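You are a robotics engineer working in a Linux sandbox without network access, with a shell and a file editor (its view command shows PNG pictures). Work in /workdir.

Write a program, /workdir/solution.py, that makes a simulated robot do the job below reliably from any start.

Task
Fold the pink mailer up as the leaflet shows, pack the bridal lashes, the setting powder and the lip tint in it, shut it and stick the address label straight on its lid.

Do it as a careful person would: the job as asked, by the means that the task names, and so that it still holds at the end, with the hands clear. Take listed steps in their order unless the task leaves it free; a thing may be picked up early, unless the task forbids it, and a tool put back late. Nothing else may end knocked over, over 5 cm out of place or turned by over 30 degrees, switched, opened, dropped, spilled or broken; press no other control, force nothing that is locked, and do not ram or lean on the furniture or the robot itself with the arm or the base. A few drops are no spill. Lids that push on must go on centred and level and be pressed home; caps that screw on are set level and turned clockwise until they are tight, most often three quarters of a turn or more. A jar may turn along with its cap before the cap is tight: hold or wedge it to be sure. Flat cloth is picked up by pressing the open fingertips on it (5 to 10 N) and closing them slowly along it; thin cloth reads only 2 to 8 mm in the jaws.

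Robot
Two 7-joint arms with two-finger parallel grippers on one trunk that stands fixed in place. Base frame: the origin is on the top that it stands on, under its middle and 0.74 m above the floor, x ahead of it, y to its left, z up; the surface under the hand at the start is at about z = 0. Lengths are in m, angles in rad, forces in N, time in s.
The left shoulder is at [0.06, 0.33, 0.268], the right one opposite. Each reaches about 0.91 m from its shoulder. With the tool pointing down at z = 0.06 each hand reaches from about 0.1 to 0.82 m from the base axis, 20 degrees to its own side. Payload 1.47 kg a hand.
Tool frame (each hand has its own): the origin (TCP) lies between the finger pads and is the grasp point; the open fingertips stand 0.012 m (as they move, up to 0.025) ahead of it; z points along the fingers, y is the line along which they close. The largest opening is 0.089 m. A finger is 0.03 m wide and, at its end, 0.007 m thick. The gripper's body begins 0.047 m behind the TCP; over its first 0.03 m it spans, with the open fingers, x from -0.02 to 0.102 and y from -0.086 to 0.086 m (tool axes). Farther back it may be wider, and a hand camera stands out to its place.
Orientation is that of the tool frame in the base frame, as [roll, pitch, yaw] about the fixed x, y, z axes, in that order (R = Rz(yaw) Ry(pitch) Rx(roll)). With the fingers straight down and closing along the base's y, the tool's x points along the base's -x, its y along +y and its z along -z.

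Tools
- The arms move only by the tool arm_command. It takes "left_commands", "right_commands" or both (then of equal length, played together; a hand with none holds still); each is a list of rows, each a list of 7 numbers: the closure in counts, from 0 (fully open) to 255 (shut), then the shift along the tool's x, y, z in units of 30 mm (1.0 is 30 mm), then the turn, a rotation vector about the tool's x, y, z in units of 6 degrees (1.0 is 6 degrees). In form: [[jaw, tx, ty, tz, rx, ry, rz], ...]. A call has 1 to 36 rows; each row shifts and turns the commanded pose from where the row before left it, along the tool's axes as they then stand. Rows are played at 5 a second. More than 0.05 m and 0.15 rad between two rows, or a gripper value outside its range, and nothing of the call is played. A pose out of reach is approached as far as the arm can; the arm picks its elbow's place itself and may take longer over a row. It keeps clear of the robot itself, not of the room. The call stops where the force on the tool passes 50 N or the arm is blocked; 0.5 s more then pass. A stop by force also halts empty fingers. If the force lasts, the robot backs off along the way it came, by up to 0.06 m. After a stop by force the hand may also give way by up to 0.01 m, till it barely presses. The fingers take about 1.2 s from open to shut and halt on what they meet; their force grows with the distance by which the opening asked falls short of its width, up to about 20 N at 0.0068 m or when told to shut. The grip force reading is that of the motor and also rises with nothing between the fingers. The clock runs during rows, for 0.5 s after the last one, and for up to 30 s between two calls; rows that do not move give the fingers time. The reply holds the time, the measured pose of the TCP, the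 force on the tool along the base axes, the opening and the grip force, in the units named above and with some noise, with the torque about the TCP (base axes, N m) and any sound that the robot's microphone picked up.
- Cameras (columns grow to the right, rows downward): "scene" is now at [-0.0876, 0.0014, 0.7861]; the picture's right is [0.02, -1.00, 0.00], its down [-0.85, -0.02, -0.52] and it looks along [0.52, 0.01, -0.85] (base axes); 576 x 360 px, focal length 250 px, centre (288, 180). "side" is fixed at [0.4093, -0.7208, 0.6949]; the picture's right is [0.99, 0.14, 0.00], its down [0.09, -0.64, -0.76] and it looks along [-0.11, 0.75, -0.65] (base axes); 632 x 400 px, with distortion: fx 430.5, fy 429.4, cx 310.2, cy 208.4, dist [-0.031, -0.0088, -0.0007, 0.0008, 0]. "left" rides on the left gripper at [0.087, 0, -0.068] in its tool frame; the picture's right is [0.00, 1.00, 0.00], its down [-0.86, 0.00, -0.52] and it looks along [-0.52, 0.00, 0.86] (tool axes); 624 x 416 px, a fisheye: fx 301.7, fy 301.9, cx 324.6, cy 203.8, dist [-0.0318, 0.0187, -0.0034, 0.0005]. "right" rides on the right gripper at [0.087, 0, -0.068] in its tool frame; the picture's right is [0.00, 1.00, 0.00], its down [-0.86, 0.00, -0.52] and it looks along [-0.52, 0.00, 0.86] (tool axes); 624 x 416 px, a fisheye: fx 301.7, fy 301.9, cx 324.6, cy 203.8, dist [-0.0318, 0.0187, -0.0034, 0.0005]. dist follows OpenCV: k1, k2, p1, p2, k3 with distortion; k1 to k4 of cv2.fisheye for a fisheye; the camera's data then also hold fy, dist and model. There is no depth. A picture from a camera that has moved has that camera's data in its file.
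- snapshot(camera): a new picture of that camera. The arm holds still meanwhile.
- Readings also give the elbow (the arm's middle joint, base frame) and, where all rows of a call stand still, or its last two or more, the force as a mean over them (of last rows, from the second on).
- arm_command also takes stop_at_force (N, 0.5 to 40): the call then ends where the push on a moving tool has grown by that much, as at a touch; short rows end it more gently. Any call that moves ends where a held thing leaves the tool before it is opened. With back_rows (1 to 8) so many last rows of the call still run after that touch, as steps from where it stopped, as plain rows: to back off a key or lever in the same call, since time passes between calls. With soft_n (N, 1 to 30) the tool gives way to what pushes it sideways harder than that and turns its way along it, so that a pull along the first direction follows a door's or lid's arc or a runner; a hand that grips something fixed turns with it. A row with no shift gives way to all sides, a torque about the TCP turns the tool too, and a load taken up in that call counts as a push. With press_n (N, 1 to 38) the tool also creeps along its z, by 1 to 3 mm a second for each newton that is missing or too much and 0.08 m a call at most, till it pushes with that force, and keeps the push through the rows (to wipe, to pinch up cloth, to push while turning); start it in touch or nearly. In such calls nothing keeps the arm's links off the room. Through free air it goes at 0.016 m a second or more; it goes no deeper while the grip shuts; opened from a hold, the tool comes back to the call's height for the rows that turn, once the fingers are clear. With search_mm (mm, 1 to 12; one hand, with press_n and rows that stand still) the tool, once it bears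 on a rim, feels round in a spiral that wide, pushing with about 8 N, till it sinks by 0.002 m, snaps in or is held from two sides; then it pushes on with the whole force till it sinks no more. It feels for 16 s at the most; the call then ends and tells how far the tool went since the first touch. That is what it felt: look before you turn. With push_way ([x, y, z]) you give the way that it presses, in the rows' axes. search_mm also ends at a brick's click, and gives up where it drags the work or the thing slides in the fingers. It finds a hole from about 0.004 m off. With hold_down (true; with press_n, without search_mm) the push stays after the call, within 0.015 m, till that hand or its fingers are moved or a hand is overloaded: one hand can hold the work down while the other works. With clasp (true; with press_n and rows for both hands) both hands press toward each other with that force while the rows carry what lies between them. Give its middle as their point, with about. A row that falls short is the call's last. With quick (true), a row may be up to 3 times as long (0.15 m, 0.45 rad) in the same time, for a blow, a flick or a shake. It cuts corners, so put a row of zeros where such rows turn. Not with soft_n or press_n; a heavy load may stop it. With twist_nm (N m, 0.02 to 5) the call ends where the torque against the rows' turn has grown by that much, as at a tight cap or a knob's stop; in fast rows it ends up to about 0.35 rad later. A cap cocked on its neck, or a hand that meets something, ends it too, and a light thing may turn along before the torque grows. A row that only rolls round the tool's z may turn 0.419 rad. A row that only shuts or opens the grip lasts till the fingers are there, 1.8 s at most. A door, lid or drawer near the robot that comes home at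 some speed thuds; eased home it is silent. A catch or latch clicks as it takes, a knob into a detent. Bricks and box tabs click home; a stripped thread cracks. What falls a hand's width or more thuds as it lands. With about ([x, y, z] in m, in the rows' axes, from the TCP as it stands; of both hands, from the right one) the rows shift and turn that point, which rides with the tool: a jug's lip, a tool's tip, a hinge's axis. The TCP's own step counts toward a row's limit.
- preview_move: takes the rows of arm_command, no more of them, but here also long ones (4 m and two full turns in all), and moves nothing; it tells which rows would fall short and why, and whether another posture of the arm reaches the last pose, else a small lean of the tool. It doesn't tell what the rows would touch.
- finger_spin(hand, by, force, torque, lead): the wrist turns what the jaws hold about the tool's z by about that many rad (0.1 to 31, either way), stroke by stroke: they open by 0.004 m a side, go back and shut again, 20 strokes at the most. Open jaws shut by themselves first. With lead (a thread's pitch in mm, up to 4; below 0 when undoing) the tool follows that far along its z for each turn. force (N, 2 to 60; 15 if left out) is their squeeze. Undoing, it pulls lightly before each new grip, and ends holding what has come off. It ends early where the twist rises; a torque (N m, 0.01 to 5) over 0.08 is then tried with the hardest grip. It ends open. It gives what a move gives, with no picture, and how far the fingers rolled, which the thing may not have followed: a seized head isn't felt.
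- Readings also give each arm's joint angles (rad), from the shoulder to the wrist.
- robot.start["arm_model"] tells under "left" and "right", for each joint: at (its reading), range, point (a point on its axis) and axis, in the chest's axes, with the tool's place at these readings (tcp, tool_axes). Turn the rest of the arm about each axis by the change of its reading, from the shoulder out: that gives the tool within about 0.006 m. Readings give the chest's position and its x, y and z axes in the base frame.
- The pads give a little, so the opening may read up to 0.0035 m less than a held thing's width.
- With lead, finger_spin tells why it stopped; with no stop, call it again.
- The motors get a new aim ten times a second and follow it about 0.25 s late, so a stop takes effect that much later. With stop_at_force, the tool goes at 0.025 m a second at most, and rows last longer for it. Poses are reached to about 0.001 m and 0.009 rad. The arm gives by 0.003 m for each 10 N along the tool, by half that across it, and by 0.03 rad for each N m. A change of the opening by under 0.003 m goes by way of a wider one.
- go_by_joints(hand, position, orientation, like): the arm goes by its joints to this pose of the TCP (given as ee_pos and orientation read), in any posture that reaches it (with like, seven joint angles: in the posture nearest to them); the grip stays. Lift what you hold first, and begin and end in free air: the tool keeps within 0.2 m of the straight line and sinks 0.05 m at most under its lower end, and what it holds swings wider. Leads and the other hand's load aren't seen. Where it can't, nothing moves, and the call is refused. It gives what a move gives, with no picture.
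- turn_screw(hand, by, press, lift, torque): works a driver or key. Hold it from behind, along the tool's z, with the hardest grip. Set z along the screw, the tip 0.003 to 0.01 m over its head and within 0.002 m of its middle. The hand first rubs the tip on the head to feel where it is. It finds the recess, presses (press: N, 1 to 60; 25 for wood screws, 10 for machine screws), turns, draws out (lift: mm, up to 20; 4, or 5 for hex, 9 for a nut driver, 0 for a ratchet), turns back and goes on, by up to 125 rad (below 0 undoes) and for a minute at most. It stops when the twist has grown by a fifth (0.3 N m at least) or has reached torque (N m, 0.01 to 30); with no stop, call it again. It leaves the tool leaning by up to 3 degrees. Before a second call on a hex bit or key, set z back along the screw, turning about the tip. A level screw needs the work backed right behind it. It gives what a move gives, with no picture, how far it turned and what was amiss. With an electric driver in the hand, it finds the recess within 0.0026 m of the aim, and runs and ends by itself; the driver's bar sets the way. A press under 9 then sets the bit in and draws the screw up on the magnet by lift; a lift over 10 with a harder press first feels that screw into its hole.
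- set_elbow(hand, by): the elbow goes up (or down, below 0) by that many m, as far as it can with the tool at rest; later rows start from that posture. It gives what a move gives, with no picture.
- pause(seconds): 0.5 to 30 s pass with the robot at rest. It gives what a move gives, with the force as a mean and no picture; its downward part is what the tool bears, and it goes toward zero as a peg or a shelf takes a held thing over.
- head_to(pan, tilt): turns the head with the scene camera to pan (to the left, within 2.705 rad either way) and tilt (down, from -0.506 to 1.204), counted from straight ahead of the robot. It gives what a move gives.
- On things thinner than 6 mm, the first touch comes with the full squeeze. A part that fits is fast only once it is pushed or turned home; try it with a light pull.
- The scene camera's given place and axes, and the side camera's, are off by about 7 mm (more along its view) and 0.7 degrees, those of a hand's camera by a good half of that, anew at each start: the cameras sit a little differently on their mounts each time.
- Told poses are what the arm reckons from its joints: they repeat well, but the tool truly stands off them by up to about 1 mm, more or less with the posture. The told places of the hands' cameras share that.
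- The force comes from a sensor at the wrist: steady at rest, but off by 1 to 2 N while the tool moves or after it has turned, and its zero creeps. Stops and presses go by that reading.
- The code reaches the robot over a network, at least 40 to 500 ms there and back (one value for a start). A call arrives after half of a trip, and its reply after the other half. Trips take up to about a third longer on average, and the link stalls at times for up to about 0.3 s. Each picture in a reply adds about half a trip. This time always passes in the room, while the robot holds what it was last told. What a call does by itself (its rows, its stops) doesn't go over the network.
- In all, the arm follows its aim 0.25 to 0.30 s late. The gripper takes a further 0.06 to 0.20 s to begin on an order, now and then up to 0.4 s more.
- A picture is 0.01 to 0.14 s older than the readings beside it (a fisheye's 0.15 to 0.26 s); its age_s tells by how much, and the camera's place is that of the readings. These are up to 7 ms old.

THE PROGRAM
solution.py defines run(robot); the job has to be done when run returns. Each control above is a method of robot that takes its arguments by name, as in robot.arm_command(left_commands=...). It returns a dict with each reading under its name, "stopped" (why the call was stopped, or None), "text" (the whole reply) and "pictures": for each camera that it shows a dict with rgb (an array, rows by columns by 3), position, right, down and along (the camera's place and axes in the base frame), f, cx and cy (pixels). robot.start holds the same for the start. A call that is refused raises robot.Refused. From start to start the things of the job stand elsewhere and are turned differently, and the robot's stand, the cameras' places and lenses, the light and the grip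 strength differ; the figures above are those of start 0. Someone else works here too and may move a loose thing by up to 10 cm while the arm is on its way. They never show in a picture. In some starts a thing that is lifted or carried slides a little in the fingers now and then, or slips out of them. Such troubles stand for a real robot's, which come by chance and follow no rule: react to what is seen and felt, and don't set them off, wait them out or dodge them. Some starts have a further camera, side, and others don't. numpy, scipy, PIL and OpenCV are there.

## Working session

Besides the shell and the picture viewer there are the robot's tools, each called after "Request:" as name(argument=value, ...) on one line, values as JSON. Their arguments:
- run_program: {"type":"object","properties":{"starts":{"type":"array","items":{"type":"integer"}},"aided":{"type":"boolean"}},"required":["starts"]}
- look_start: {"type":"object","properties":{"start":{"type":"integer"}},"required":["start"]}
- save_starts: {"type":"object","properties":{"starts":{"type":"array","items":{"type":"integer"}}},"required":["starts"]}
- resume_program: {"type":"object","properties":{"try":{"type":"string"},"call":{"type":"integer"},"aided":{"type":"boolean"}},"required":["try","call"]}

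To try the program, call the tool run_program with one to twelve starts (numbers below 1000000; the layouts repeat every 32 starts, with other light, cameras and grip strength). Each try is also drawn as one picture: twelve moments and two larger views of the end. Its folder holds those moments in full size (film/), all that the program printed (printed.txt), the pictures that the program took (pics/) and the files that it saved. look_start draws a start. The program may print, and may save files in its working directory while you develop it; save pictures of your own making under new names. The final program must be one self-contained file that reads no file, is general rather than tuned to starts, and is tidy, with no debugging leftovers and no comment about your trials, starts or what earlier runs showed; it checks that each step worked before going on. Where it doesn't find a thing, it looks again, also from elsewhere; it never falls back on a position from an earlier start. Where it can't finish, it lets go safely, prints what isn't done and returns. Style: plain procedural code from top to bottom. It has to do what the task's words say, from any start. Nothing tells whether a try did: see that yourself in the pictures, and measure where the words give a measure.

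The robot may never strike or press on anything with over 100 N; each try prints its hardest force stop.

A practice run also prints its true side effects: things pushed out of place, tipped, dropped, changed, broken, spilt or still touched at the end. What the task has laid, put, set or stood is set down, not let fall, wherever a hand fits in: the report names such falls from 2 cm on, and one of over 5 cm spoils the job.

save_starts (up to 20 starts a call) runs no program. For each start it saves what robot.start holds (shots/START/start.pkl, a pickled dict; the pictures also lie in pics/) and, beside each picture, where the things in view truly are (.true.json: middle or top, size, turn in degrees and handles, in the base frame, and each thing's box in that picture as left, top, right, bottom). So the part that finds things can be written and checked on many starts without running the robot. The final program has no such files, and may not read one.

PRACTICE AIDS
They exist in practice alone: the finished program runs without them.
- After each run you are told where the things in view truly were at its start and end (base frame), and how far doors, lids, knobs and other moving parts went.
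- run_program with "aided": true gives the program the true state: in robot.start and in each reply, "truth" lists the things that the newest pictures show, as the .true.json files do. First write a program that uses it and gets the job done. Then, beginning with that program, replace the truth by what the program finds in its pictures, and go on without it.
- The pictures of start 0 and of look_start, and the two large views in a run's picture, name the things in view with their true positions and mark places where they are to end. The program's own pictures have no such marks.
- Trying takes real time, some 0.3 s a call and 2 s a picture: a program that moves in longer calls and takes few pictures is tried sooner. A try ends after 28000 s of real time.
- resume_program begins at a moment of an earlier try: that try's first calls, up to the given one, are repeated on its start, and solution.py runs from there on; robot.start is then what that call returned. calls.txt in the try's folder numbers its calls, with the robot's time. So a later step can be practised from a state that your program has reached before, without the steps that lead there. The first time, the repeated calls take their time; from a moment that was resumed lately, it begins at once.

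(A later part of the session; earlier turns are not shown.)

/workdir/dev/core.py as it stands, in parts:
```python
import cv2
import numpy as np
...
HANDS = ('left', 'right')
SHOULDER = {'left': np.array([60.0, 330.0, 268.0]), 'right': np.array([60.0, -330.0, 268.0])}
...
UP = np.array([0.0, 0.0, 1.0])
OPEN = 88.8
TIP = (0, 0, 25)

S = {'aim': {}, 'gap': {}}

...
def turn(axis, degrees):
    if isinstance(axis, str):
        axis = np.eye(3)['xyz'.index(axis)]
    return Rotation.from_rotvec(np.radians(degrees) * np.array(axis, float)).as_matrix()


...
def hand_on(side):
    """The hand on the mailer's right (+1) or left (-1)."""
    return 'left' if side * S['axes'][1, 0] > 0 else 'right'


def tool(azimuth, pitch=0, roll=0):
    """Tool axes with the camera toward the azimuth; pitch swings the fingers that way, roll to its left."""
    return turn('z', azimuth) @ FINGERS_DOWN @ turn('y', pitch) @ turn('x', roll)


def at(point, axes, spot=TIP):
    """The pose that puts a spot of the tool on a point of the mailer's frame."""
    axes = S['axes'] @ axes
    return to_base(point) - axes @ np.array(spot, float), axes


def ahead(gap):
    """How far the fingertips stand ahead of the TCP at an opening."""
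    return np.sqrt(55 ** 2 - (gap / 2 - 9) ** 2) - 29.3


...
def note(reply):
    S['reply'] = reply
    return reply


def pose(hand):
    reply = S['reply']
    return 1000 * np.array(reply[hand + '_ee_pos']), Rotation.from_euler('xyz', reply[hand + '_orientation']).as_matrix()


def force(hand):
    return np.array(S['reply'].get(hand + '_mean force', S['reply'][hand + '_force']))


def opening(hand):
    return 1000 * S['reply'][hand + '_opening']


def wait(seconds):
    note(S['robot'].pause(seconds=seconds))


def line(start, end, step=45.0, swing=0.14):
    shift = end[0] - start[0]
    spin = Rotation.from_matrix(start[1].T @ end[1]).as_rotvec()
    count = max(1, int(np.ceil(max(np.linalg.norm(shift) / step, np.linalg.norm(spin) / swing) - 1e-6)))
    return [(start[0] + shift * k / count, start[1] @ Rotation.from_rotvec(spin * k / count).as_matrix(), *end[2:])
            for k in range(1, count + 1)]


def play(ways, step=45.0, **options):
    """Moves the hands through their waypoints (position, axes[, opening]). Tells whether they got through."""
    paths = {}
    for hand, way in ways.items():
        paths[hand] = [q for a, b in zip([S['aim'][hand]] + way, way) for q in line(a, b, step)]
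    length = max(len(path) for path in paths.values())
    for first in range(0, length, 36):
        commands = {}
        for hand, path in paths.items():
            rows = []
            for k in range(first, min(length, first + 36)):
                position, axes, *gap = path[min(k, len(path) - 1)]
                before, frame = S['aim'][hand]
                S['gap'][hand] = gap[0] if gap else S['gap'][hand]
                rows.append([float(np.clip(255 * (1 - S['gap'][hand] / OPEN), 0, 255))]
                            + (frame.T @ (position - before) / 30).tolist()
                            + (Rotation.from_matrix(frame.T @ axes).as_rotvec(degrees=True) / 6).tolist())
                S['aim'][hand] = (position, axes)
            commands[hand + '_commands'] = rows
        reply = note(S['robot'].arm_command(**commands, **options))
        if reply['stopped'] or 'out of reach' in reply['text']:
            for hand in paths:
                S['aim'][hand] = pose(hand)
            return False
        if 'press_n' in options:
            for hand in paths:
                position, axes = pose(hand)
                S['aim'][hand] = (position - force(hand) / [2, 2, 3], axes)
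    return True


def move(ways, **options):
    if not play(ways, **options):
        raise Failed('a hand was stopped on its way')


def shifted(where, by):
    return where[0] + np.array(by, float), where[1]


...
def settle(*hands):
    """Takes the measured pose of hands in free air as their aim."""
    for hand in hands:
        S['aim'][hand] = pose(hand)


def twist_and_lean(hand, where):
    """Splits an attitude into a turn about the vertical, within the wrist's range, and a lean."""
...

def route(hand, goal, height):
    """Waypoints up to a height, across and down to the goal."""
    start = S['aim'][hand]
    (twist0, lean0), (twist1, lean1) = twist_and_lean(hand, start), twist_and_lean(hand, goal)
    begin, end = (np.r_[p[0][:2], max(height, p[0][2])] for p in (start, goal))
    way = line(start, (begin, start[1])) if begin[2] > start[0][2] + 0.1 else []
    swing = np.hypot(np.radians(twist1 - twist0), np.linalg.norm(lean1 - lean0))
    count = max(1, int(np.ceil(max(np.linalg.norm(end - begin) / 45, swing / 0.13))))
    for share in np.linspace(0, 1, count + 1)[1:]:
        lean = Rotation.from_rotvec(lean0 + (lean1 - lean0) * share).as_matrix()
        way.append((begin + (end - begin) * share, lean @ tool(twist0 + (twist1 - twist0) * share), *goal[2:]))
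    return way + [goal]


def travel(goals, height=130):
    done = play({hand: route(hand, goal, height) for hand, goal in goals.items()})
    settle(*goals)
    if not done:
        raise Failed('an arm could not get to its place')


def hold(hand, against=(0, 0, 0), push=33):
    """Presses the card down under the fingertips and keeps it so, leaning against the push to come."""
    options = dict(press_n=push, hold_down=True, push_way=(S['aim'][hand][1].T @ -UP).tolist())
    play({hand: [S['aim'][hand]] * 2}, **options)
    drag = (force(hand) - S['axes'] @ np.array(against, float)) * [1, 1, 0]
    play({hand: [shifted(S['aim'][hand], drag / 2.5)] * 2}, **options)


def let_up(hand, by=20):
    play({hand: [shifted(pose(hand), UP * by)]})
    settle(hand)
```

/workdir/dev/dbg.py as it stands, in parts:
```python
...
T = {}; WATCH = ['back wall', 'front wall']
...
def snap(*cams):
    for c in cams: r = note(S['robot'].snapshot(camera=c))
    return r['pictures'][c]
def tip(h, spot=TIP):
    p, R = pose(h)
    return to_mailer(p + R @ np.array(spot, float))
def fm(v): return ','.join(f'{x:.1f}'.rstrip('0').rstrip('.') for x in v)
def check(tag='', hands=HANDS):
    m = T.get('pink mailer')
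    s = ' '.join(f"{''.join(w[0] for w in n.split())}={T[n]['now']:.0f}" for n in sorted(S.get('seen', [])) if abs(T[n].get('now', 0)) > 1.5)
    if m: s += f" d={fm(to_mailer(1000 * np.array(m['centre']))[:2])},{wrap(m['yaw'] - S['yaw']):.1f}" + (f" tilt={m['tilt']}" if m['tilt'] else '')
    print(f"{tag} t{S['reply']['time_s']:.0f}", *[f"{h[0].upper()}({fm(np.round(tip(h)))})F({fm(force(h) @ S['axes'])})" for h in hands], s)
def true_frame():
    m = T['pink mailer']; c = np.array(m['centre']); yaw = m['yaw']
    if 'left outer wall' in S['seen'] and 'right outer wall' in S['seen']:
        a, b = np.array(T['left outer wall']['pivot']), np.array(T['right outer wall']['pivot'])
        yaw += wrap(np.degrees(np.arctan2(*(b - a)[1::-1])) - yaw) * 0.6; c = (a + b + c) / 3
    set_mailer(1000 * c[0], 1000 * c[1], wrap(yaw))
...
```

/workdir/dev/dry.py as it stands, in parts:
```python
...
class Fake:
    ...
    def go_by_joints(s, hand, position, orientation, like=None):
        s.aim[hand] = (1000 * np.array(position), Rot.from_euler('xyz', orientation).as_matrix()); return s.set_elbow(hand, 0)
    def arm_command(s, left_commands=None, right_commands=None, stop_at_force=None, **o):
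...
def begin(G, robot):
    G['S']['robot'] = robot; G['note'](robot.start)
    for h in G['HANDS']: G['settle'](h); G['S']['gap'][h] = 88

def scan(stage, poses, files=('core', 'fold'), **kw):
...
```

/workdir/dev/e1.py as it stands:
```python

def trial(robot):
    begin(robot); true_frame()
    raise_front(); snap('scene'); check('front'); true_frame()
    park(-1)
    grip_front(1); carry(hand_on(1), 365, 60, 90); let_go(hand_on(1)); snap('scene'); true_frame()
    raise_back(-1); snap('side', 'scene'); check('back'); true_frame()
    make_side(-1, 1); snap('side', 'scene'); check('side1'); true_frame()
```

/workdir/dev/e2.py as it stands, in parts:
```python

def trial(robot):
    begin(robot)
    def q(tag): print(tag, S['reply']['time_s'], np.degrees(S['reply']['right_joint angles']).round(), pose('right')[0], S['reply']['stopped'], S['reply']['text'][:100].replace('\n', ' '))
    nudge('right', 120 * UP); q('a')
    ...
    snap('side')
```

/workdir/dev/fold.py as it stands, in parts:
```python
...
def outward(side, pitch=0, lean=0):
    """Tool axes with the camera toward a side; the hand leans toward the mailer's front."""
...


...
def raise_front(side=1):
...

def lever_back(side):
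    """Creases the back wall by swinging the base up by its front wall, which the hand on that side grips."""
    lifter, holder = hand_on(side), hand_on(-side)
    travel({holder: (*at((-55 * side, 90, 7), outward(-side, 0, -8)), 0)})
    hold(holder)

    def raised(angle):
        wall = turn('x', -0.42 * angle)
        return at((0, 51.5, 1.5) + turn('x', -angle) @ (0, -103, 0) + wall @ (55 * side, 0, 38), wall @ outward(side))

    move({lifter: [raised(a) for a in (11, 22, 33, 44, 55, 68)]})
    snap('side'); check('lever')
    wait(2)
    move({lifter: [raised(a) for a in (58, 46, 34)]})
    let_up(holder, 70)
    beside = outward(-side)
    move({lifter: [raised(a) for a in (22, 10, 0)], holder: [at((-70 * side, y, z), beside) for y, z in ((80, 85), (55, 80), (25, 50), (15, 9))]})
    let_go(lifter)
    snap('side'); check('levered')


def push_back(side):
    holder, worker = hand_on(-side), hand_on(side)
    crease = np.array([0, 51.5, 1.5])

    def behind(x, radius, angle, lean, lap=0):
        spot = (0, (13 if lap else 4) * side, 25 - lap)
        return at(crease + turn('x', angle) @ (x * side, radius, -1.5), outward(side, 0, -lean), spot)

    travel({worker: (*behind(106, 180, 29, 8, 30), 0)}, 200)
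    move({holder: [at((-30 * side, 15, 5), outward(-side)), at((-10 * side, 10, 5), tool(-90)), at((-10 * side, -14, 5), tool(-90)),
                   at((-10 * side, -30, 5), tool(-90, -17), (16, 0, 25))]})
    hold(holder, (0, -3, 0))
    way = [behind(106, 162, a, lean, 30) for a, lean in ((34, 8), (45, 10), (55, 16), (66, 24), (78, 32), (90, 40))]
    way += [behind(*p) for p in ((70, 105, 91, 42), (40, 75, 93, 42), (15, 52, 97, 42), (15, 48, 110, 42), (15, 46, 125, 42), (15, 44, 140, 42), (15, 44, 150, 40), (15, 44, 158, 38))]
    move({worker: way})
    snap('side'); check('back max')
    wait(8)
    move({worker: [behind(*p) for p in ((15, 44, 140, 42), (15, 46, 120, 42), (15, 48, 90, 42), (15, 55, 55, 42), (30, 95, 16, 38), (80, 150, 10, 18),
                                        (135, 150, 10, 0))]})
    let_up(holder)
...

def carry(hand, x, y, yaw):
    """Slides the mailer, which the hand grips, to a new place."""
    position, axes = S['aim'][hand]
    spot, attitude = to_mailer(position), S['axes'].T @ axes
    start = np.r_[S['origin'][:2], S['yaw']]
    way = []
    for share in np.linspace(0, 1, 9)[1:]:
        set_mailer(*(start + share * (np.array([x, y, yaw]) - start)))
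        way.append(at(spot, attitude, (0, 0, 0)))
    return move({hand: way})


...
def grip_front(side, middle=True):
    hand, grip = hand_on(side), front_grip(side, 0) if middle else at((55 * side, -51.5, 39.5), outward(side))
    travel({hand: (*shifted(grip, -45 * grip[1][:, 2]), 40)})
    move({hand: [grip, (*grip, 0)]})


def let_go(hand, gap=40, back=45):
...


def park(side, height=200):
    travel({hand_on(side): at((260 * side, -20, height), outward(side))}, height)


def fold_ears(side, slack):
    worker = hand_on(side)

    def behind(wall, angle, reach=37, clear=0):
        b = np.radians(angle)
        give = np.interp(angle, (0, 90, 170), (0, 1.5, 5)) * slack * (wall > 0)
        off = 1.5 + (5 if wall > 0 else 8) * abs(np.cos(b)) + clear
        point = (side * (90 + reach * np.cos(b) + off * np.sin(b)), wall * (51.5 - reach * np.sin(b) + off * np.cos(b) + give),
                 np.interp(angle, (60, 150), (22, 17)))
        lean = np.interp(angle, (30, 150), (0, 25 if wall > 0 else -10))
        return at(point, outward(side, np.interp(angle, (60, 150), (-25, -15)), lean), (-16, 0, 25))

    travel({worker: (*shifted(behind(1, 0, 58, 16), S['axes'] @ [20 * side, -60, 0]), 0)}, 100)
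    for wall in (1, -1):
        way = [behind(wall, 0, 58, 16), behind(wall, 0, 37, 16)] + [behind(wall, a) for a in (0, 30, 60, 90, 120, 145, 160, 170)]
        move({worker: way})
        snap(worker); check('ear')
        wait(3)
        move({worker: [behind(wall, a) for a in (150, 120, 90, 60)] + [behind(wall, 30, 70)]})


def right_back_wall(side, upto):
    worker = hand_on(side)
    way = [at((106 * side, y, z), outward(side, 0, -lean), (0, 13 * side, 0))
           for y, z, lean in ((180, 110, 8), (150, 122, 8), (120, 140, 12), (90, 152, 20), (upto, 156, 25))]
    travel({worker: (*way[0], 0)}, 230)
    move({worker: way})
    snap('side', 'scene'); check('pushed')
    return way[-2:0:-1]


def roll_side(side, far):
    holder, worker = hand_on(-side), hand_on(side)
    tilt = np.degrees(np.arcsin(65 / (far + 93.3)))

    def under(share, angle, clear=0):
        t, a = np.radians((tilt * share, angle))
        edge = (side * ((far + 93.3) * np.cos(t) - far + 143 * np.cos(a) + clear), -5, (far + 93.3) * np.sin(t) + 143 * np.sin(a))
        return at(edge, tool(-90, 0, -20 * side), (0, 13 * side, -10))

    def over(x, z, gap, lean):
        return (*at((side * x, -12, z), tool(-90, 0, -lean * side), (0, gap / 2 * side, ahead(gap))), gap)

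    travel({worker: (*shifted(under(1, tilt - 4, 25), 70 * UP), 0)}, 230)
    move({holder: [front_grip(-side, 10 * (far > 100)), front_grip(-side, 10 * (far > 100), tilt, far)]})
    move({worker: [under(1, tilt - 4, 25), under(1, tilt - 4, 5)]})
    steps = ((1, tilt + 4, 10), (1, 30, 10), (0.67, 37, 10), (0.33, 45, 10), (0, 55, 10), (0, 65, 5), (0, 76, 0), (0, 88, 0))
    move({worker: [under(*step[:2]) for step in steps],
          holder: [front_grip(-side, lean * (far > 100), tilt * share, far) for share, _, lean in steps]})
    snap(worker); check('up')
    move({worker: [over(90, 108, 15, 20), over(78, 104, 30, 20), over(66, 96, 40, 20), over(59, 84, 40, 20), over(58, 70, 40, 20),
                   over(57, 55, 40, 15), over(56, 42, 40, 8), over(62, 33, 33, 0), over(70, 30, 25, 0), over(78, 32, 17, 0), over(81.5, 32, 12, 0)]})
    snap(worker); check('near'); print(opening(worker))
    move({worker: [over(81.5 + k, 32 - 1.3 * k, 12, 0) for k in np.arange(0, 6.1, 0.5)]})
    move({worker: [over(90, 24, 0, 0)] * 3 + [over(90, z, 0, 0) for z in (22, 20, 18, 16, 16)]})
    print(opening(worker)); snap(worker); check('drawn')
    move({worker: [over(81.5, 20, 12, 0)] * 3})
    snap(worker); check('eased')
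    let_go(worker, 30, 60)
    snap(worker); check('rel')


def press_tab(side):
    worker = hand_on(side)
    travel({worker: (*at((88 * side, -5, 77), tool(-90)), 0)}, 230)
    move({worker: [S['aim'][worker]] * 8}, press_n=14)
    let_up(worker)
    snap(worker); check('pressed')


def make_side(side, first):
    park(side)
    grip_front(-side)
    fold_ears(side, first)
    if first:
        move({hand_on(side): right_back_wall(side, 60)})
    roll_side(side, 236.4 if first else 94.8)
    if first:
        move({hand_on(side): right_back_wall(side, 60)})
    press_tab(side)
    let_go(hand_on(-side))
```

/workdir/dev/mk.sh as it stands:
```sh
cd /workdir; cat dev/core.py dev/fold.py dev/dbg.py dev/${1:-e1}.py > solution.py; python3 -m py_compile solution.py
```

```bash
cd /workdir
python3 - <<'E'
s=open('dev/fold.py').read()
a=s.index("def lever_back"); b=s.index('def carry')
s=s[:a]+'''def lever_back(side):
    """Creases the back wall by swinging the base up by its front wall, which the hand on that side grips."""
    lifter, holder = hand_on(side), hand_on(-side)
    travel({holder: (*at((-55 * side, 90, 7), outward(-side, 0, -5)), 0)})
    hold(holder, push=27)

    def raised(angle):
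        wall = turn('x', -0.33 * angle)
        return at((0, 51.5, 1.5) + turn('x', -angle) @ (0, -103, 0) + wall @ (55 * side, 0, 38), wall @ outward(side, -5))

    move({lifter: [raised(a) for a in (11, 22, 33, 44, 55, 68)]})
    wait(2)
    move({lifter: [raised(a) for a in (58, 46, 34)]})
    let_up(holder, 100)
    move({lifter: [raised(a) for a in (22, 10, 0)]})


def push_back(side, rest=30):
    holder, worker = hand_on(-side), hand_on(side)

    def behind(x, radius, angle, lean, lap=0):
        return at((x * side, 51.5, 1.5) + turn('x', angle) @ (0, radius, -1.5), tool(90, -lean), (-16, 0, 25 - lap))

    travel({holder: (*at((-55 * side, 15, 6), tool(-90)), 0)}, 120)
    let_go(worker)
    travel({worker: (*behind(40, 245, rest - 2, 8, 45), 20)}, 190)
    move({holder: [at((-10 * side, -14, 6), tool(-90)), at((-10 * side, -30, 6), tool(-90, -20), (16, 0, 25))]})
    hold(holder, (0, -3, 0), 27)
    way = [behind(40, 229, a, 8, lap) for a, lap in ((rest + 5, 42), (rest + 15, 34), (60, 24), (75, 20))]
    way += [behind(*p) for p in ((30, 200, 90, 10), (20, 150, 97, 14), (10, 100, 98, 20), (10, 55, 98, 22))]
    fold = [behind(10, 46, a, 22) for a in (100, 112, 125, 140, 150, 156)]
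    move({worker: way + fold})
    snap('side'); check('back max')
    wait(8)
    move({worker: fold[::-1] + [behind(10, 55, 65, 22), behind(10, 90, 35, 20), behind(10, 130, 28, 15)]})
    let_up(holder)
    settle(worker)


'''+s[b:]
s=s.replace("at((55 * side, -51.5, 39.5), outward(side))","at((55 * side, -51.5, 39.5), outward(side, -5))")
open('dev/fold.py','w').write(s)
E
cat > tmp/d.py <<'E'
import sys; sys.path.insert(0,'dev')
from dry import *
scan('grip_front(-1,0); lever_back(-1)', [(x,y,90) for x,y in ((400,60),(400,0),(445,-20),(445,50))])
scan('grip_front(-1,0); push_back(-1)', [(x,y,w) for x,y in ((350,60),(395,0),(445,-20),(445,50)) for w in (90,100,110)])
E
python3 tmp/d.py
```

```text
(400, 60, 90)
(400, 0, 90)
(445, -20, 90)
(445, 50, 90)
(350, 60, 90) r.push_b79:hand:10,post:0 r.push_b82:hand:10,post:5
(350, 60, 100) r.push_b79:hand:10,post:0 r.push_b82:hand:10,post:0
(350, 60, 110) r.push_b79:hand:10 r.push_b82:hand:10,post:4
(395, 0, 90) r.push_b79:hand:10,post:2 r.push_b82:hand:10,post:8
(395, 0, 100) r.push_b79:hand:10 r.push_b82:hand:10
(395, 0, 110) r.push_b79:j4=176,hand:10 r.push_b82:hand:10
(445, -20, 90) r.push_b79:hand:10 r.push_b82:hand:10
(445, -20, 100) r.push_b79:hand:10 r.push_b82:hand:10
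(445, -20, 110) r.push_b79:j4=175,hand:10 r.push_b82:hand:10
(445, 50, 90) r.push_b79:hand:10 r.push_b82:hand:10
(445, 50, 100) r.push_b79:hand:10 r.push_b82:hand:10
(445, 50, 110) r.push_b79:hand:10 r.push_b82:hand:10
```

```bash
cd /workdir && python3 - <<'E'
s=open('dev/fold.py').read()
s=s.replace("[behind(10, 46, a, 22) for a in (100, 112, 125, 140, 150, 156)]","[behind(10, 46, a, max(22, a / 5.5)) for a in (100, 112, 125, 140, 150, 156)]")
s=s.replace('''def park(side, height=200):
    travel({hand_on(side): at((260 * side, -20, height), outward(side))}, height)
''','''def park(side, height=260):
    travel({hand_on(side): at((240 * side, -20, 260), outward(side))}, height)
    straighten(hand_on(side))
''')
s=s.replace("np.interp(angle, (60, 150), (22, 17))","np.interp(angle, (90, 160), (20, 11))")
a=s.index("def right_back_wall"); b=s.index('def roll_side')
s=s[:a]+s[b:]
s=s.replace('''    if first:
        move({hand_on(side): right_back_wall(side, 60)})
''','').replace("fold_ears(side, first)","fold_ears(side, 0.3 * first)")
open('dev/fold.py','w').write(s)
s=open('dev/core.py').read()
s=s.replace('''def hold(hand,''','''def straighten(hand):
    """Untwists an arm whose upper link has wound round on the way."""
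    joints = S['reply'][hand + '_joint angles']
    if abs(joints[2]) > 0.6:
        position, axes = pose(hand)
        out = position - 247 * axes[:, 2] - SHOULDER[hand]
        radial = np.arctan2(out[1], out[0])
        like = [radial, -0.4, 0, joints[3], 0, 1, radial - np.radians(twist_and_lean(hand, (position, axes))[0])]
        note(S['robot'].go_by_joints(hand=hand, position=(position / 1000).tolist(), like=like,
                                     orientation=Rotation.from_matrix(axes).as_euler('xyz').tolist()))
        settle(hand)


def hold(hand,''')
open('dev/core.py','w').write(s)
open('dev/e1.py','w').write('''
def trial(robot):
    begin(robot); true_frame()
    raise_front(); snap('scene'); true_frame()
    park(1); grip_front(-1, 0); carry('right', 435, 45, 90); snap('side'); true_frame(); lever_back(-1); carry('right', 435, 45, 100); snap('side'); check('lever'); true_frame()
    push_back(-1); snap('side', 'scene'); check('back'); true_frame()
    if T['back wall']['now'] > 60:
        make_side(-1, 1); snap('side', 'scene'); check('side1'); true_frame()
''')
E
sh dev/mk.sh e1
```

```text
(no output)
```

Request:
run_program(starts=[0], aided=true)

```text
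start 0: the program ran to its end; ended at 76 s after 33 calls; force stops 0; side effects: gift is still touched; picture: runs/049_start0/film.png
truly, at the start (base frame, m): pink mailer middle [0.304, 0.05, 0.002], turned 94.0 degrees; bridal lashes middle [0.377, -0.289, 0.013], turned 89.0 degrees; pink mailer inside top [0.3, 0.05, 0.003], turned 94.0 degrees; setting powder middle [0.221, -0.285, 0.013], turned 89.0 degrees; lip tint middle [0.299, -0.287, 0.014], turned 89.0 degrees; address label middle [0.313, 0.386, 0.076], turned 79.0 degrees; pink mailer right front ear middle [0.381, 0.168, 0.002], turned to -0.0 degrees (shut 90.0, open 0.0); pink mailer front wall middle [0.39, 0.056, 0.002], turned to 0.0 degrees (shut 90.0, open 0.0); pink mailer right outer wall middle [0.296, 0.178, 0.002], turned to -0.0 degrees (shut 90.0, open 0.0); order tray middle [0.297, -0.287, 0.006], turned 89.0 degrees; pink mailer right wall top middle [0.294, 0.215, 0.002], turned to -0.0 degrees (shut 90.0, open 0.0); pink mailer left inner wall middle [0.317, -0.152, 0.002], turned to -0.0 degrees (shut 90.0, open 0.0); pink mailer right inner wall middle [0.291, 0.252, 0.002], turned to -0.0 degrees (shut 90.0, open 0.0); pink mailer left front ear middle [0.396, -0.057, 0.002], turned to -0.0 degrees (shut 90.0, open 0.0); pink mailer left wall top middle [0.315, -0.116, 0.002], turned to -0.0 degrees (shut 90.0, open 0.0); pink mailer right back ear middle [0.213, 0.157, 0.002], turned to 0.0 degrees (shut 90.0, open 0.0)
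truly, at the end (base frame, m): pink mailer middle [0.435, 0.044, 0.005], turned 100.0 degrees; bridal lashes middle [0.377, -0.289, 0.013], turned 89.0 degrees; pink mailer inside top [0.431, 0.044, 0.006], turned 100.0 degrees; setting powder middle [0.221, -0.285, 0.013], turned 89.0 degrees; lip tint middle [0.299, -0.287, 0.014], turned 89.0 degrees; address label middle [0.313, 0.386, 0.076], turned 79.0 degrees; pink mailer right outer wall middle [0.413, 0.171, 0.005], turned to 0.4 degrees (shut 90.0, open 0.0); pink mailer right back ear middle [0.335, 0.142, 0.015], turned to 0.3 degrees (shut 90.0, open 0.0); pink mailer back wall middle [0.353, 0.03, 0.016], turned to 27.5 degrees (shut 90.0, open 0.0); pink mailer front wall middle [0.488, 0.054, 0.042], turned to 81.2 degrees (shut 90.0, open 0.0); pink mailer right front ear middle [0.47, 0.165, 0.04], turned to -0.4 degrees (shut 90.0, open 0.0); pink mailer right wall top middle [0.407, 0.208, 0.005], turned to 0.0 degrees (shut 90.0, open 0.0); pink mailer right inner wall middle [0.401, 0.244, 0.005], turned to -0.0 degrees (shut 90.0, open 0.0); pink mailer right lid wing middle [0.26, 0.123, 0.05], turned to 0.8 degrees (shut 90.0, open 0.0); pink mailer lid middle [0.277, 0.018, 0.05], turned to 0.0 degrees (shut 90.0, open 0.0); pink mailer left lid wing middle [0.296, -0.088, 0.05], turned to 0.1 degrees (shut 90.0, open 0.0)
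truly, parts that move: pink mailer right front ear turns from 90 (shut) to 0 (open) degrees: -0 at the start, -5.8 to -0 on the way, -0.4 at the end; pink mailer front wall turns from 90 (shut) to 0 (open) degrees: 0 at the start, 0 to 137.8 on the way, 81.2 at the end; pink mailer right outer wall turns from 90 (shut) to 0 (open) degrees: -0 at the start, -0 to 2.5 on the way, 0.4 at the end; pink mailer right wall top turns from 90 (shut) to 0 (open) degrees: -0 at the start, -0 to -0 on the way, 0 at the end; pink mailer left inner wall turns from 90 (shut) to 0 (open) degrees: -0 at the start, -0 to -0 on the way, -0 at the end; pink mailer right inner wall turns from 90 (shut) to 0 (open) degrees: -0 at the start, -0 to -0 on the way, -0 at the end; pink mailer left front ear turns from 90 (shut) to 0 (open) degrees: -0 at the start, -5.8 to -0 on the way, -1 at the end; pink mailer left wall top turns from 90 (shut) to 0 (open) degrees: -0 at the start, -0 to -0 on the way, -0 at the end
front max t24 L(53,21,2)F(9.6,8.6,33.2) R(-45,-28,31)F(0.7,-5,4.4) fw=137 lfe=-5 rfe=-5 d=-2.1,-0.9,-1.0
lever t66 L(73,83,97)F(2.1,0.9,-2.4) R(-56,-52,40)F(0.8,0.7,0.7) bw=28 fw=90 d=-1,0.2,0.0
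   ! right hand out of reach, approached as far as the arm can: row 20 (row 20: the arm would meet the other arm; short by 0.007 m and 0.105 rad)
FAILED an arm could not get to its place ['trial:464', 'push_back:279', 'travel:179']
at fail t76 L(56,15,6)F(3.3,1.4,-2.8) R(-50,100,166)F(-0.1,0,0) bw=28 fw=81 d=-0.1,-0.3,0.3 tilt=3
```

```bash
cd /workdir && python3 - <<'E'
s=open('dev/core.py').read()
s=s.replace("TIP = (0, 0, 25)\n","""TIP = (0, 0, 25)
HAND_BALLS = np.array([(0, 0, -70, 55), (-35, 0, -100, 32), (90, 0, -80, 35), (0, 0, -160, 45), (0, 0, -240, 60)], float)
""")
s=s.replace('''def route(hand, goal, height):''','''def clear_of(other, where):
    """The pose, shifted level as far as it takes to keep clear of the other hand."""
    balls = [p[0] + HAND_BALLS[:, :3] @ p[1].T for p in (where, other)]
    away = (balls[0][0] - balls[1][0]) * [1, 1, 0]
    away /= np.linalg.norm(away)
    for shift in range(0, 150, 5):
        gaps = np.linalg.norm(balls[0][:, None] + shift * away - balls[1], axis=2) - HAND_BALLS[:, 3] - HAND_BALLS[:, 3:]
        if gaps.min() > 25:
            break
    return (where[0] + shift * away, *where[1:])


def route(hand, goal, height, other=None):''')
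s=s.replace('''(twist1 - twist0) * share), *goal[2:]))
''','''(twist1 - twist0) * share), *goal[2:]))
        if other and share < 1:
            way[-1] = clear_of(other, way[-1])
''')
s=s.replace('''    done = play({hand: route(hand, goal, height) for''','''    idle = [S['aim'][hand] for hand in HANDS if hand not in goals]
    done = play({hand: route(hand, goal, height, *idle) for''')
open('dev/core.py','w').write(s)
open('dev/e2.py','w').write('''
def trial(robot):
    begin(robot); snap('side'); true_frame()
    push_back(-1); snap('side', 'scene'); check('back'); true_frame()
    if T['back wall']['now'] > 60:
        make_side(-1, 1); snap('side', 'scene'); check('side1'); true_frame()
''')
E
sh dev/mk.sh e2; tail -7 runs/049_start0/calls.txt | tr '\n' ';'
```

```text
27 63.2 s arm_command;28 65.5 s arm_command;29 65.8 s snapshot;30 69.2 s arm_command;31 71.0 s arm_command;32 75.7 s arm_command;33 75.9 s snapshot;
```

Request:
resume_program(try="049_start0", call=28, aided=true)

```text
start 0: the program ran to its end; ended at 155 s after 37 calls; force stops 0; side effects: gift front is still touched; gift left side is still touched; gift left inner is still touched; picture: runs/050_start0/film.png
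truly, at the start (base frame, m): pink mailer middle [0.304, 0.05, 0.002], turned 94.0 degrees; bridal lashes middle [0.377, -0.289, 0.013], turned 89.0 degrees; pink mailer inside top [0.3, 0.05, 0.003], turned 94.0 degrees; setting powder middle [0.221, -0.285, 0.013], turned 89.0 degrees; lip tint middle [0.299, -0.287, 0.014], turned 89.0 degrees; address label middle [0.313, 0.386, 0.076], turned 79.0 degrees; pink mailer right front ear middle [0.381, 0.168, 0.002], turned to -0.0 degrees (shut 90.0, open 0.0); pink mailer front wall middle [0.39, 0.056, 0.002], turned to 0.0 degrees (shut 90.0, open 0.0); pink mailer right outer wall middle [0.296, 0.178, 0.002], turned to -0.0 degrees (shut 90.0, open 0.0); order tray middle [0.297, -0.287, 0.006], turned 89.0 degrees; pink mailer right wall top middle [0.294, 0.215, 0.002], turned to -0.0 degrees (shut 90.0, open 0.0); pink mailer left inner wall middle [0.317, -0.152, 0.002], turned to -0.0 degrees (shut 90.0, open 0.0); pink mailer right inner wall middle [0.291, 0.252, 0.002], turned to -0.0 degrees (shut 90.0, open 0.0); pink mailer left front ear middle [0.396, -0.057, 0.002], turned to -0.0 degrees (shut 90.0, open 0.0); pink mailer left wall top middle [0.315, -0.116, 0.002], turned to -0.0 degrees (shut 90.0, open 0.0); pink mailer right back ear middle [0.213, 0.157, 0.002], turned to 0.0 degrees (shut 90.0, open 0.0)
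truly, at the end (base frame, m): pink mailer middle [0.445, 0.046, 0.002], turned 100.0 degrees; bridal lashes middle [0.377, -0.289, 0.013], turned 89.0 degrees; pink mailer inside top [0.441, 0.046, 0.003], turned 100.0 degrees; setting powder middle [0.221, -0.285, 0.013], turned 89.0 degrees; lip tint middle [0.299, -0.287, 0.014], turned 89.0 degrees; address label middle [0.313, 0.386, 0.076], turned 79.0 degrees; pink mailer left inner wall middle [0.46, -0.037, 0.039], turned to 106.5 degrees (shut 90.0, open 0.0); pink mailer left outer wall middle [0.461, -0.046, 0.036], turned to 89.7 degrees (shut 90.0, open 0.0); pink mailer left wall top middle [0.461, -0.043, 0.072], turned to 69.6 degrees (shut 90.0, open 0.0); pink mailer left front ear middle [0.489, -0.038, 0.035], turned to 89.5 degrees (shut 90.0, open 0.0); pink mailer front wall middle [0.496, 0.055, 0.036], turned to 90.0 degrees (shut 90.0, open 0.0); pink mailer left back ear middle [0.419, -0.05, 0.041], turned to 89.7 degrees (shut 90.0, open 0.0); pink mailer right front ear middle [0.477, 0.166, 0.035], turned to -0.4 degrees (shut 90.0, open 0.0); pink mailer back wall middle [0.382, 0.035, 0.034], turned to 68.5 degrees (shut 90.0, open 0.0); pink mailer left lid wing middle [0.35, -0.079, 0.097], turned to 0.1 degrees (shut 90.0, open 0.0); pink mailer right outer wall middle [0.424, 0.172, 0.002], turned to 0.6 degrees (shut 90.0, open 0.0)
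truly, parts that move: pink mailer right front ear turns from 90 (shut) to 0 (open) degrees: -0 at the start, -5.8 to -0 on the way, -0.4 at the end; pink mailer front wall turns from 90 (shut) to 0 (open) degrees: 0 at the start, 0 to 137.8 on the way, 90 at the end; pink mailer right outer wall turns from 90 (shut) to 0 (open) degrees: -0 at the start, -0 to 2.5 on the way, 0.6 at the end; pink mailer right wall top turns from 90 (shut) to 0 (open) degrees: -0 at the start, -0 to -0 on the way, -0 at the end; pink mailer left inner wall turns from 90 (shut) to 0 (open) degrees: -0 at the start, -0 to 106.5 on the way, 106.5 at the end; pink mailer right inner wall turns from 90 (shut) to 0 (open) degrees: -0 at the start, -0 to -0 on the way, -0 at the end; pink mailer left front ear turns from 90 (shut) to 0 (open) degrees: -0 at the start, -5.8 to 142.5 on the way, 89.5 at the end; pink mailer left wall top turns from 90 (shut) to 0 (open) degrees: -0 at the start, -0 to 71.4 on the way, 69.6 at the end
back max t90 L(9,-18,7)F(6.3,2.1,25.5) R(-9,25,22)F(0.5,11.5,18.1) bw=138 fw=80 lbe=-6 l=-56 rbe=-6 d=1,-11.7,0.3
back t102 L(15,-12,21)F(2.8,0.2,-2.6) R(-10,182,57)F(2.5,1.4,-0.7) bw=77 fw=80 l=-27 d=1,-11.7,0.3
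ear t124 L(1,-50,39)F(4.1,1.5,-0.1) R(-70,38,8)F(-0.6,-2.1,3.7) bw=71 fw=90 lbe=158 l=-28 d=1.3,1.8,-1.0
ear t133 L(6,-57,40)F(7.5,-5.2,-1.4) R(-75,-34,7)F(-6.3,8,5) bw=70 fw=90 lbe=102 lfe=142 d=4.1,-5.8,2.0
up t149 L(1,-51,40)F(2.1,-0.4,-1.5) R(-98,-5,105)F(-0.7,0.4,-0.3) bw=69 fw=90 lbe=91 lfe=89 liw=5 low=89 lwt=6 d=0.2,1,0.0
near t152 L(1,-51,40)F(3,-0,-0.9) R(-88,-12,32)F(-1.9,-0.3,-0.9) bw=68 fw=90 lbe=90 lfe=90 liw=103 low=90 lwt=71 d=0,0,0.0
13.5
   ! stopped in row 9 (right hand): the held thing left the tool; the commanded pose is now the measured one
FAILED a hand was stopped on its way ['trial:480', 'make_side:409', 'roll_side:388', 'move:134']
at fail t155 L(-0,-50,40)F(1.2,0.2,-1.7) R(-90,-12,29)F(-0.1,-0.4,0.6) bw=68 fw=90 lbe=90 lfe=90 liw=106 low=90 lwt=70 d=-0.8,1.2,0.0
```

```bash
cd /workdir
python3 - <<'E'
s=open('dev/fold.py').read()
s=s.replace("hold(holder, (0, -3, 0), 27)","hold(holder, (0, -5, 0), 32)")
s=s.replace('''    fold = [behind(10, 46, a, max(22, a / 5.5)) for a in (100, 112, 125, 140, 150, 156)]
    move({worker: way + fold})
    snap('side'); check('back max')
    wait(8)
''','''    fold = [behind(10, 52, a, max(22, a / 5.5)) for a in (100, 112, 125, 140, 150, 160)]
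    snap('side'); check('p0')
    move({worker: way[:4]})
    snap('side'); check('p1')
    move({worker: way[4:] + fold[:3]})
    snap('side'); check('p2')
    move({worker: fold[3:]})
    snap('side'); check('back max')
    wait(8)
    snap('side'); check('back max')
''')
s=s.replace("np.interp(angle, (90, 160), (20, 11))","np.interp(angle, (60, 150), (22, 17))")
s=s.replace('''def roll_side(''','''def right_back_wall(side):
    worker = hand_on(side)
    way = [at((45 * side, y, z), tool(-90, 5), (16, 0, 25)) for y, z in ((235, 115), (205, 135), (170, 165), (120, 188), (70, 195))]
    travel({worker: (*way[0], 0)}, 250)
    move({worker: way})
    snap('side'); check('pushed')
    move({worker: way[:1:-1] + [shifted(way[1], 35 * UP)]})
    snap('side'); check('righted')


def roll_side(''')
s=s.replace("    roll_side(side, 236.4","    if first:\n        right_back_wall(side)\n    roll_side(side, 236.4").replace("0.3 * first","0.7 * first")
a=s.index("    def over(x, z"); b=s.index("    travel({worker: (*shifted(under")
s=s[:a]+'''    def over(x, z, gap, lean):
        pitch = np.interp(z, (35, 85), (20, 0))
        return (*at((side * x, 1.3 * pitch - 12, z), tool(-90, -pitch, -lean * side), (0, gap / 2 * side, ahead(gap))), gap)

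'''+s[b:]
a=s.index("    move({worker: [over(81.5 + k"); b=s.index("def make_side")
s=s[:a]+'''    down = dict(push_way=(S['aim'][worker][1].T @ -UP).tolist())
    move({worker: [over(81.5, 22, 12, 0)]})
    for k in range(6):
        play({worker: [shifted(S['aim'][worker], S['axes'] @ (1.5 * side * (k > 0), 0, 0))] * 4}, press_n=8, **down)
        snap(worker); print(fm(tip(worker)), fm(force(worker) @ S['axes']), [round(T[('left ' if side < 0 else 'right ') + n]['now']) for n in ('outer wall', 'wall top', 'inner wall')], end='|')
    play({worker: [(*S['aim'][worker], 0)] * 5}, press_n=8, **down)
    print(opening(worker)); snap(worker); check('shut')
    play({worker: [S['aim'][worker]] * 5}, press_n=20, **down)
    print(opening(worker)); snap(worker); check('pressed')
    settle(worker)
    let_go(worker, 30, 70)
    snap(worker); check('rel')


'''+s[b:]
s=s.replace("    press_tab(side)\n","").replace("70 * UP), 0)}, 230)","70 * UP), 0)}, 250)").replace("        snap(worker); check('ear')\n","").replace("    snap(worker); check('up')\n","")
open('dev/fold.py','w').write(s)
E
sh dev/mk.sh e2
```

```text
(no output)
```

Request:
resume_program(try="049_start0", call=28, aided=true)

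```text
start 0: the program ran to its end; ended at 104 s after 19 calls; force stops 0; side effects: gift is still touched; gift back is still touched; gift lid is still touched; picture: runs/051_start0/film.png
truly, at the start (base frame, m): pink mailer middle [0.304, 0.05, 0.002], turned 94.0 degrees; bridal lashes middle [0.377, -0.289, 0.013], turned 89.0 degrees; pink mailer inside top [0.3, 0.05, 0.003], turned 94.0 degrees; setting powder middle [0.221, -0.285, 0.013], turned 89.0 degrees; lip tint middle [0.299, -0.287, 0.014], turned 89.0 degrees; address label middle [0.313, 0.386, 0.076], turned 79.0 degrees; pink mailer right front ear middle [0.381, 0.168, 0.002], turned to -0.0 degrees (shut 90.0, open 0.0); pink mailer front wall middle [0.39, 0.056, 0.002], turned to 0.0 degrees (shut 90.0, open 0.0); pink mailer right outer wall middle [0.296, 0.178, 0.002], turned to -0.0 degrees (shut 90.0, open 0.0); order tray middle [0.297, -0.287, 0.006], turned 89.0 degrees; pink mailer right wall top middle [0.294, 0.215, 0.002], turned to -0.0 degrees (shut 90.0, open 0.0); pink mailer left inner wall middle [0.317, -0.152, 0.002], turned to -0.0 degrees (shut 90.0, open 0.0); pink mailer right inner wall middle [0.291, 0.252, 0.002], turned to -0.0 degrees (shut 90.0, open 0.0); pink mailer left front ear middle [0.396, -0.057, 0.002], turned to -0.0 degrees (shut 90.0, open 0.0); pink mailer left wall top middle [0.315, -0.116, 0.002], turned to -0.0 degrees (shut 90.0, open 0.0); pink mailer right back ear middle [0.213, 0.157, 0.002], turned to 0.0 degrees (shut 90.0, open 0.0)
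truly, at the end (base frame, m): pink mailer middle [0.447, 0.047, 0.002], turned 100.0 degrees; bridal lashes middle [0.377, -0.289, 0.013], turned 89.0 degrees; pink mailer inside top [0.443, 0.047, 0.003], turned 100.0 degrees; setting powder middle [0.221, -0.285, 0.013], turned 89.0 degrees; lip tint middle [0.299, -0.287, 0.014], turned 89.0 degrees; address label middle [0.313, 0.386, 0.076], turned 79.0 degrees; pink mailer back wall middle [0.415, 0.042, 0.03], turned to 124.2 degrees (shut 90.0, open 0.0); pink mailer front wall middle [0.503, 0.057, 0.035], turned to 80.0 degrees (shut 90.0, open 0.0); pink mailer lid middle [0.434, 0.045, 0.109], turned to -33.8 degrees (shut 90.0, open 0.0); pink mailer left back ear middle [0.434, -0.069, 0.029], turned to -0.9 degrees (shut 90.0, open 0.0); pink mailer right front ear middle [0.483, 0.168, 0.034], turned to -0.4 degrees (shut 90.0, open 0.0); pink mailer right back ear middle [0.394, 0.152, 0.029], turned to -0.9 degrees (shut 90.0, open 0.0); pink mailer left lid wing middle [0.453, -0.061, 0.108], turned to 0.1 degrees (shut 90.0, open 0.0); pink mailer right outer wall middle [0.424, 0.173, 0.002], turned to 0.1 degrees (shut 90.0, open 0.0); pink mailer left front ear middle [0.523, -0.054, 0.034], turned to -1.0 degrees (shut 90.0, open 0.0); pink mailer right lid wing middle [0.416, 0.151, 0.108], turned to 0.7 degrees (shut 90.0, open 0.0)
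truly, parts that move: pink mailer right front ear turns from 90 (shut) to 0 (open) degrees: -0 at the start, -0.4 to -0 on the way, -0.4 at the end; pink mailer front wall turns from 90 (shut) to 0 (open) degrees: 0 at the start, 0 to 89.8 on the way, 80 at the end; pink mailer right outer wall turns from 90 (shut) to 0 (open) degrees: -0 at the start, -0 to 0.4 on the way, 0.1 at the end; pink mailer right wall top turns from 90 (shut) to 0 (open) degrees: -0 at the start, -0 to -0 on the way, -0 at the end; pink mailer left inner wall turns from 90 (shut) to 0 (open) degrees: -0 at the start, -0 to -0 on the way, -0 at the end; pink mailer right inner wall turns from 90 (shut) to 0 (open) degrees: -0 at the start, -0 to -0 on the way, -0 at the end; pink mailer left front ear turns from 90 (shut) to 0 (open) degrees: -0 at the start, -1 to -0 on the way, -1 at the end; pink mailer left wall top turns from 90 (shut) to 0 (open) degrees: -0 at the start, -0 to -0 on the way, -0 at the end
p0 t85 L(10,-16,7)F(10,6.3,30.2) R(-41,278,69)F(2.9,1.5,-1.1) bw=24 fw=80 d=2.4,-9.9,0.3
p1 t88 L(9,-18,7)F(8.3,4.6,32.6) R(-40,125,201)F(3.3,2.4,-1) bw=66 fw=80 l=8 tf=2 d=1,-11.7,0.3
p2 t91 L(9,-18,7)F(7.7,3.9,32.3) R(-9,40,40)F(1.6,6.9,4.6) bw=109 fw=80 l=-3 d=1,-11.7,0.3
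back max t92 L(9,-18,7)F(6.8,2.4,31.4) R(-8,18,23)F(-1.9,13.7,23.6) bw=142 fw=80 lbe=-14 l=-62 rbe=-14 d=1,-11.7,0.3
back max t102 L(9,-18,7)F(6.9,2,31.5) R(-8,17,23)F(-1.8,12.7,22.9) bw=142 fw=80 lbe=-15 l=-62 rbe=-15 d=0.9,-12.7,0.3
   ! stopped in row 5 (right hand): the held thing left the tool; the commanded pose is now the measured one
FAILED a hand was stopped on its way ['trial:491', 'push_back:310', 'move:134']
at fail t103 L(9,-19,6)F(7,2.6,31.2) R(-9,30,31)F(2.8,3.7,0.6) bw=124 fw=80 l=-34 d=0.9,-12.7,0.3
```

```bash
cd /workdir
python3 - <<'E'
s=open('dev/core.py').read()
a=s.index("def play("); b=s.index("def move(")
s=s[:a]+'''def play(ways, step=45.0, **options):
    """Moves the hands through their waypoints (position, axes[, opening]). Tells whether they got through."""
    paths = {}
    for hand, way in ways.items():
        paths[hand], gap = [], S['gap'][hand]
        for start, end in zip([S['aim'][hand]] + way, way):
            gap = end[2] if len(end) > 2 else gap
            paths[hand] += line(start, (*end[:2], gap), step)
    first, length = 0, max(len(path) for path in paths.values())
    while first < length:
        commands = {}
        for hand, path in paths.items():
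            rows = commands[hand + '_commands'] = []
            for k in range(first, min(length, first + 36)):
                position, axes, S['gap'][hand] = path[min(k, len(path) - 1)]
                before, frame = S['aim'][hand]
                rows.append([float(np.clip(255 * (1 - S['gap'][hand] / OPEN), 0, 255))]
                            + (frame.T @ (position - before) / 30).tolist()
                            + (Rotation.from_matrix(frame.T @ axes).as_rotvec(degrees=True) / 6).tolist())
                S['aim'][hand] = (position, axes)
        reply = note(S['robot'].arm_command(**commands, **options))
        parted = re.search(r'stopped in row (\\d+).*left the tool', reply['text'])
        if reply['stopped'] or 'out of reach' in reply['text']:
            settle(*paths)
            if not parted:
                return False
        elif 'press_n' in options:
            for hand in paths:
                S['aim'][hand] = shifted(pose(hand), -force(hand) / [2, 2, 3])
        first += int(parted.group(1)) if parted else 36
    return True


'''+s[b:]
s=s.replace("import cv2","import re\n\nimport cv2")
open('dev/core.py','w').write(s)
s=open('dev/fold.py').read()
a=s.index("    travel({holder: (*at((-55 * side, 15, 6)"); b=s.index("    let_up(holder)\n    settle(worker)\n\n\ndef carry")
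s=s[:a]+'''    wall = turn('x', 18)
    move({worker: [at((55 * side, -51.5, 1.5) + wall @ (0, 0, 38), wall @ outward(side, -5))]})
    travel({holder: (*at((-70 * side, -30, 6), tool(-90, -20), (16, 0, 25)), 0)}, 120)
    hold(holder, (0, -5, 0), 32)
    let_go(worker)
    travel({worker: (*behind(40, 248, rest - 2, 8, 45), 0)}, 190)
    way = [behind(40, 229, a, 8, lap) for a, lap in ((rest + 5, 42), (rest + 15, 34), (60, 24), (75, 20))]
    way += [behind(*p) for p in ((20, 200, 90, 10), (-10, 150, 97, 14), (-40, 100, 98, 20), (-55, 55, 98, 22))]
    fold = [behind(-55, 52, a, max(22, a / 5.5)) for a in (100, 112, 125, 140, 150, 160)]
    move({worker: way + fold})
    wait(8)
    snap('side'); check('back max')
    move({worker: fold[::-1] + [behind(-40, 55, 65, 22), behind(-10, 90, 35, 20), behind(20, 130, 28, 15)]})
'''+s[b:]
s=s.replace("rest=30","rest=27").replace("-45 * grip[1][:, 2]), 40)})","-50 * grip[1][:, 2]), 66)})")
open('dev/fold.py','w').write(s)
E
sh dev/mk.sh e2
```

```text
(no output)
```

Request:
resume_program(try="049_start0", call=28, aided=true)

```text
start 0: the program ran to its end; ended at 89 s after 10 calls; force stops 1, the hardest at 50 N; side effects: gift is still touched; gift flap is still touched; picture: runs/052_start0/film.png
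truly, at the start (base frame, m): pink mailer middle [0.304, 0.05, 0.002], turned 94.0 degrees; bridal lashes middle [0.377, -0.289, 0.013], turned 89.0 degrees; pink mailer inside top [0.3, 0.05, 0.003], turned 94.0 degrees; setting powder middle [0.221, -0.285, 0.013], turned 89.0 degrees; lip tint middle [0.299, -0.287, 0.014], turned 89.0 degrees; address label middle [0.313, 0.386, 0.076], turned 79.0 degrees; pink mailer right front ear middle [0.381, 0.168, 0.002], turned to -0.0 degrees (shut 90.0, open 0.0); pink mailer front wall middle [0.39, 0.056, 0.002], turned to 0.0 degrees (shut 90.0, open 0.0); pink mailer right outer wall middle [0.296, 0.178, 0.002], turned to -0.0 degrees (shut 90.0, open 0.0); order tray middle [0.297, -0.287, 0.006], turned 89.0 degrees; pink mailer right wall top middle [0.294, 0.215, 0.002], turned to -0.0 degrees (shut 90.0, open 0.0); pink mailer left inner wall middle [0.317, -0.152, 0.002], turned to -0.0 degrees (shut 90.0, open 0.0); pink mailer right inner wall middle [0.291, 0.252, 0.002], turned to -0.0 degrees (shut 90.0, open 0.0); pink mailer left front ear middle [0.396, -0.057, 0.002], turned to -0.0 degrees (shut 90.0, open 0.0); pink mailer left wall top middle [0.315, -0.116, 0.002], turned to -0.0 degrees (shut 90.0, open 0.0); pink mailer right back ear middle [0.213, 0.157, 0.002], turned to 0.0 degrees (shut 90.0, open 0.0)
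truly, at the end (base frame, m): pink mailer middle [0.449, 0.044, 0.002], turned 98.0 degrees; bridal lashes middle [0.377, -0.289, 0.013], turned 89.0 degrees; pink mailer inside top [0.445, 0.044, 0.003], turned 98.0 degrees; setting powder middle [0.221, -0.285, 0.013], turned 89.0 degrees; lip tint middle [0.299, -0.287, 0.014], turned 89.0 degrees; address label middle [0.313, 0.386, 0.076], turned 79.0 degrees; pink mailer right outer wall middle [0.43, 0.171, 0.002], turned to 0.0 degrees (shut 90.0, open 0.0); pink mailer lid middle [0.39, 0.035, 0.12], turned to 5.8 degrees (shut 90.0, open 0.0); pink mailer right front ear middle [0.494, 0.165, 0.033], turned to -0.4 degrees (shut 90.0, open 0.0); pink mailer right lid wing middle [0.375, 0.142, 0.12], turned to 0.7 degrees (shut 90.0, open 0.0); pink mailer right back ear middle [0.378, 0.148, 0.035], turned to 0.3 degrees (shut 90.0, open 0.0); pink mailer back wall middle [0.394, 0.036, 0.036], turned to 83.4 degrees (shut 90.0, open 0.0); pink mailer front wall middle [0.511, 0.053, 0.034], turned to 71.6 degrees (shut 90.0, open 0.0); pink mailer right wall top middle [0.425, 0.208, 0.002], turned to -0.0 degrees (shut 90.0, open 0.0); pink mailer tuck flap middle [0.39, 0.035, 0.201], turned to 0.7 degrees (shut 90.0, open 0.0); pink mailer right inner wall middle [0.419, 0.245, 0.002], turned to -0.0 degrees (shut 90.0, open 0.0)
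truly, parts that move: pink mailer right front ear turns from 90 (shut) to 0 (open) degrees: -0 at the start, -0.4 to -0 on the way, -0.4 at the end; pink mailer front wall turns from 90 (shut) to 0 (open) degrees: 0 at the start, 0 to 89.7 on the way, 71.6 at the end; pink mailer right outer wall turns from 90 (shut) to 0 (open) degrees: -0 at the start, -0 to 0.4 on the way, 0 at the end; pink mailer right wall top turns from 90 (shut) to 0 (open) degrees: -0 at the start, -0 to -0 on the way, -0 at the end; pink mailer left inner wall turns from 90 (shut) to 0 (open) degrees: -0 at the start, -0 to -0 on the way, -0 at the end; pink mailer right inner wall turns from 90 (shut) to 0 (open) degrees: -0 at the start, -0 to -0 on the way, -0 at the end; pink mailer left front ear turns from 90 (shut) to 0 (open) degrees: -0 at the start, -1 to -0 on the way, -1 at the end; pink mailer left wall top turns from 90 (shut) to 0 (open) degrees: -0 at the start, -0 to -0 on the way, -0 at the end
   ! stopped in row 16 (right hand): the force on the tool passed its limit at 50 N (the readings are from after the stop); the commanded pose is now the measured one
FAILED a hand was stopped on its way ['trial:490', 'push_back:306', 'move:138']
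at fail t89 L(70,-17,7)F(3.1,1,0.8) R(51,59,64)F(2.2,2,-0.4) bw=83 fw=72 l=6 d=-2.4,-14.1,-1.7
```

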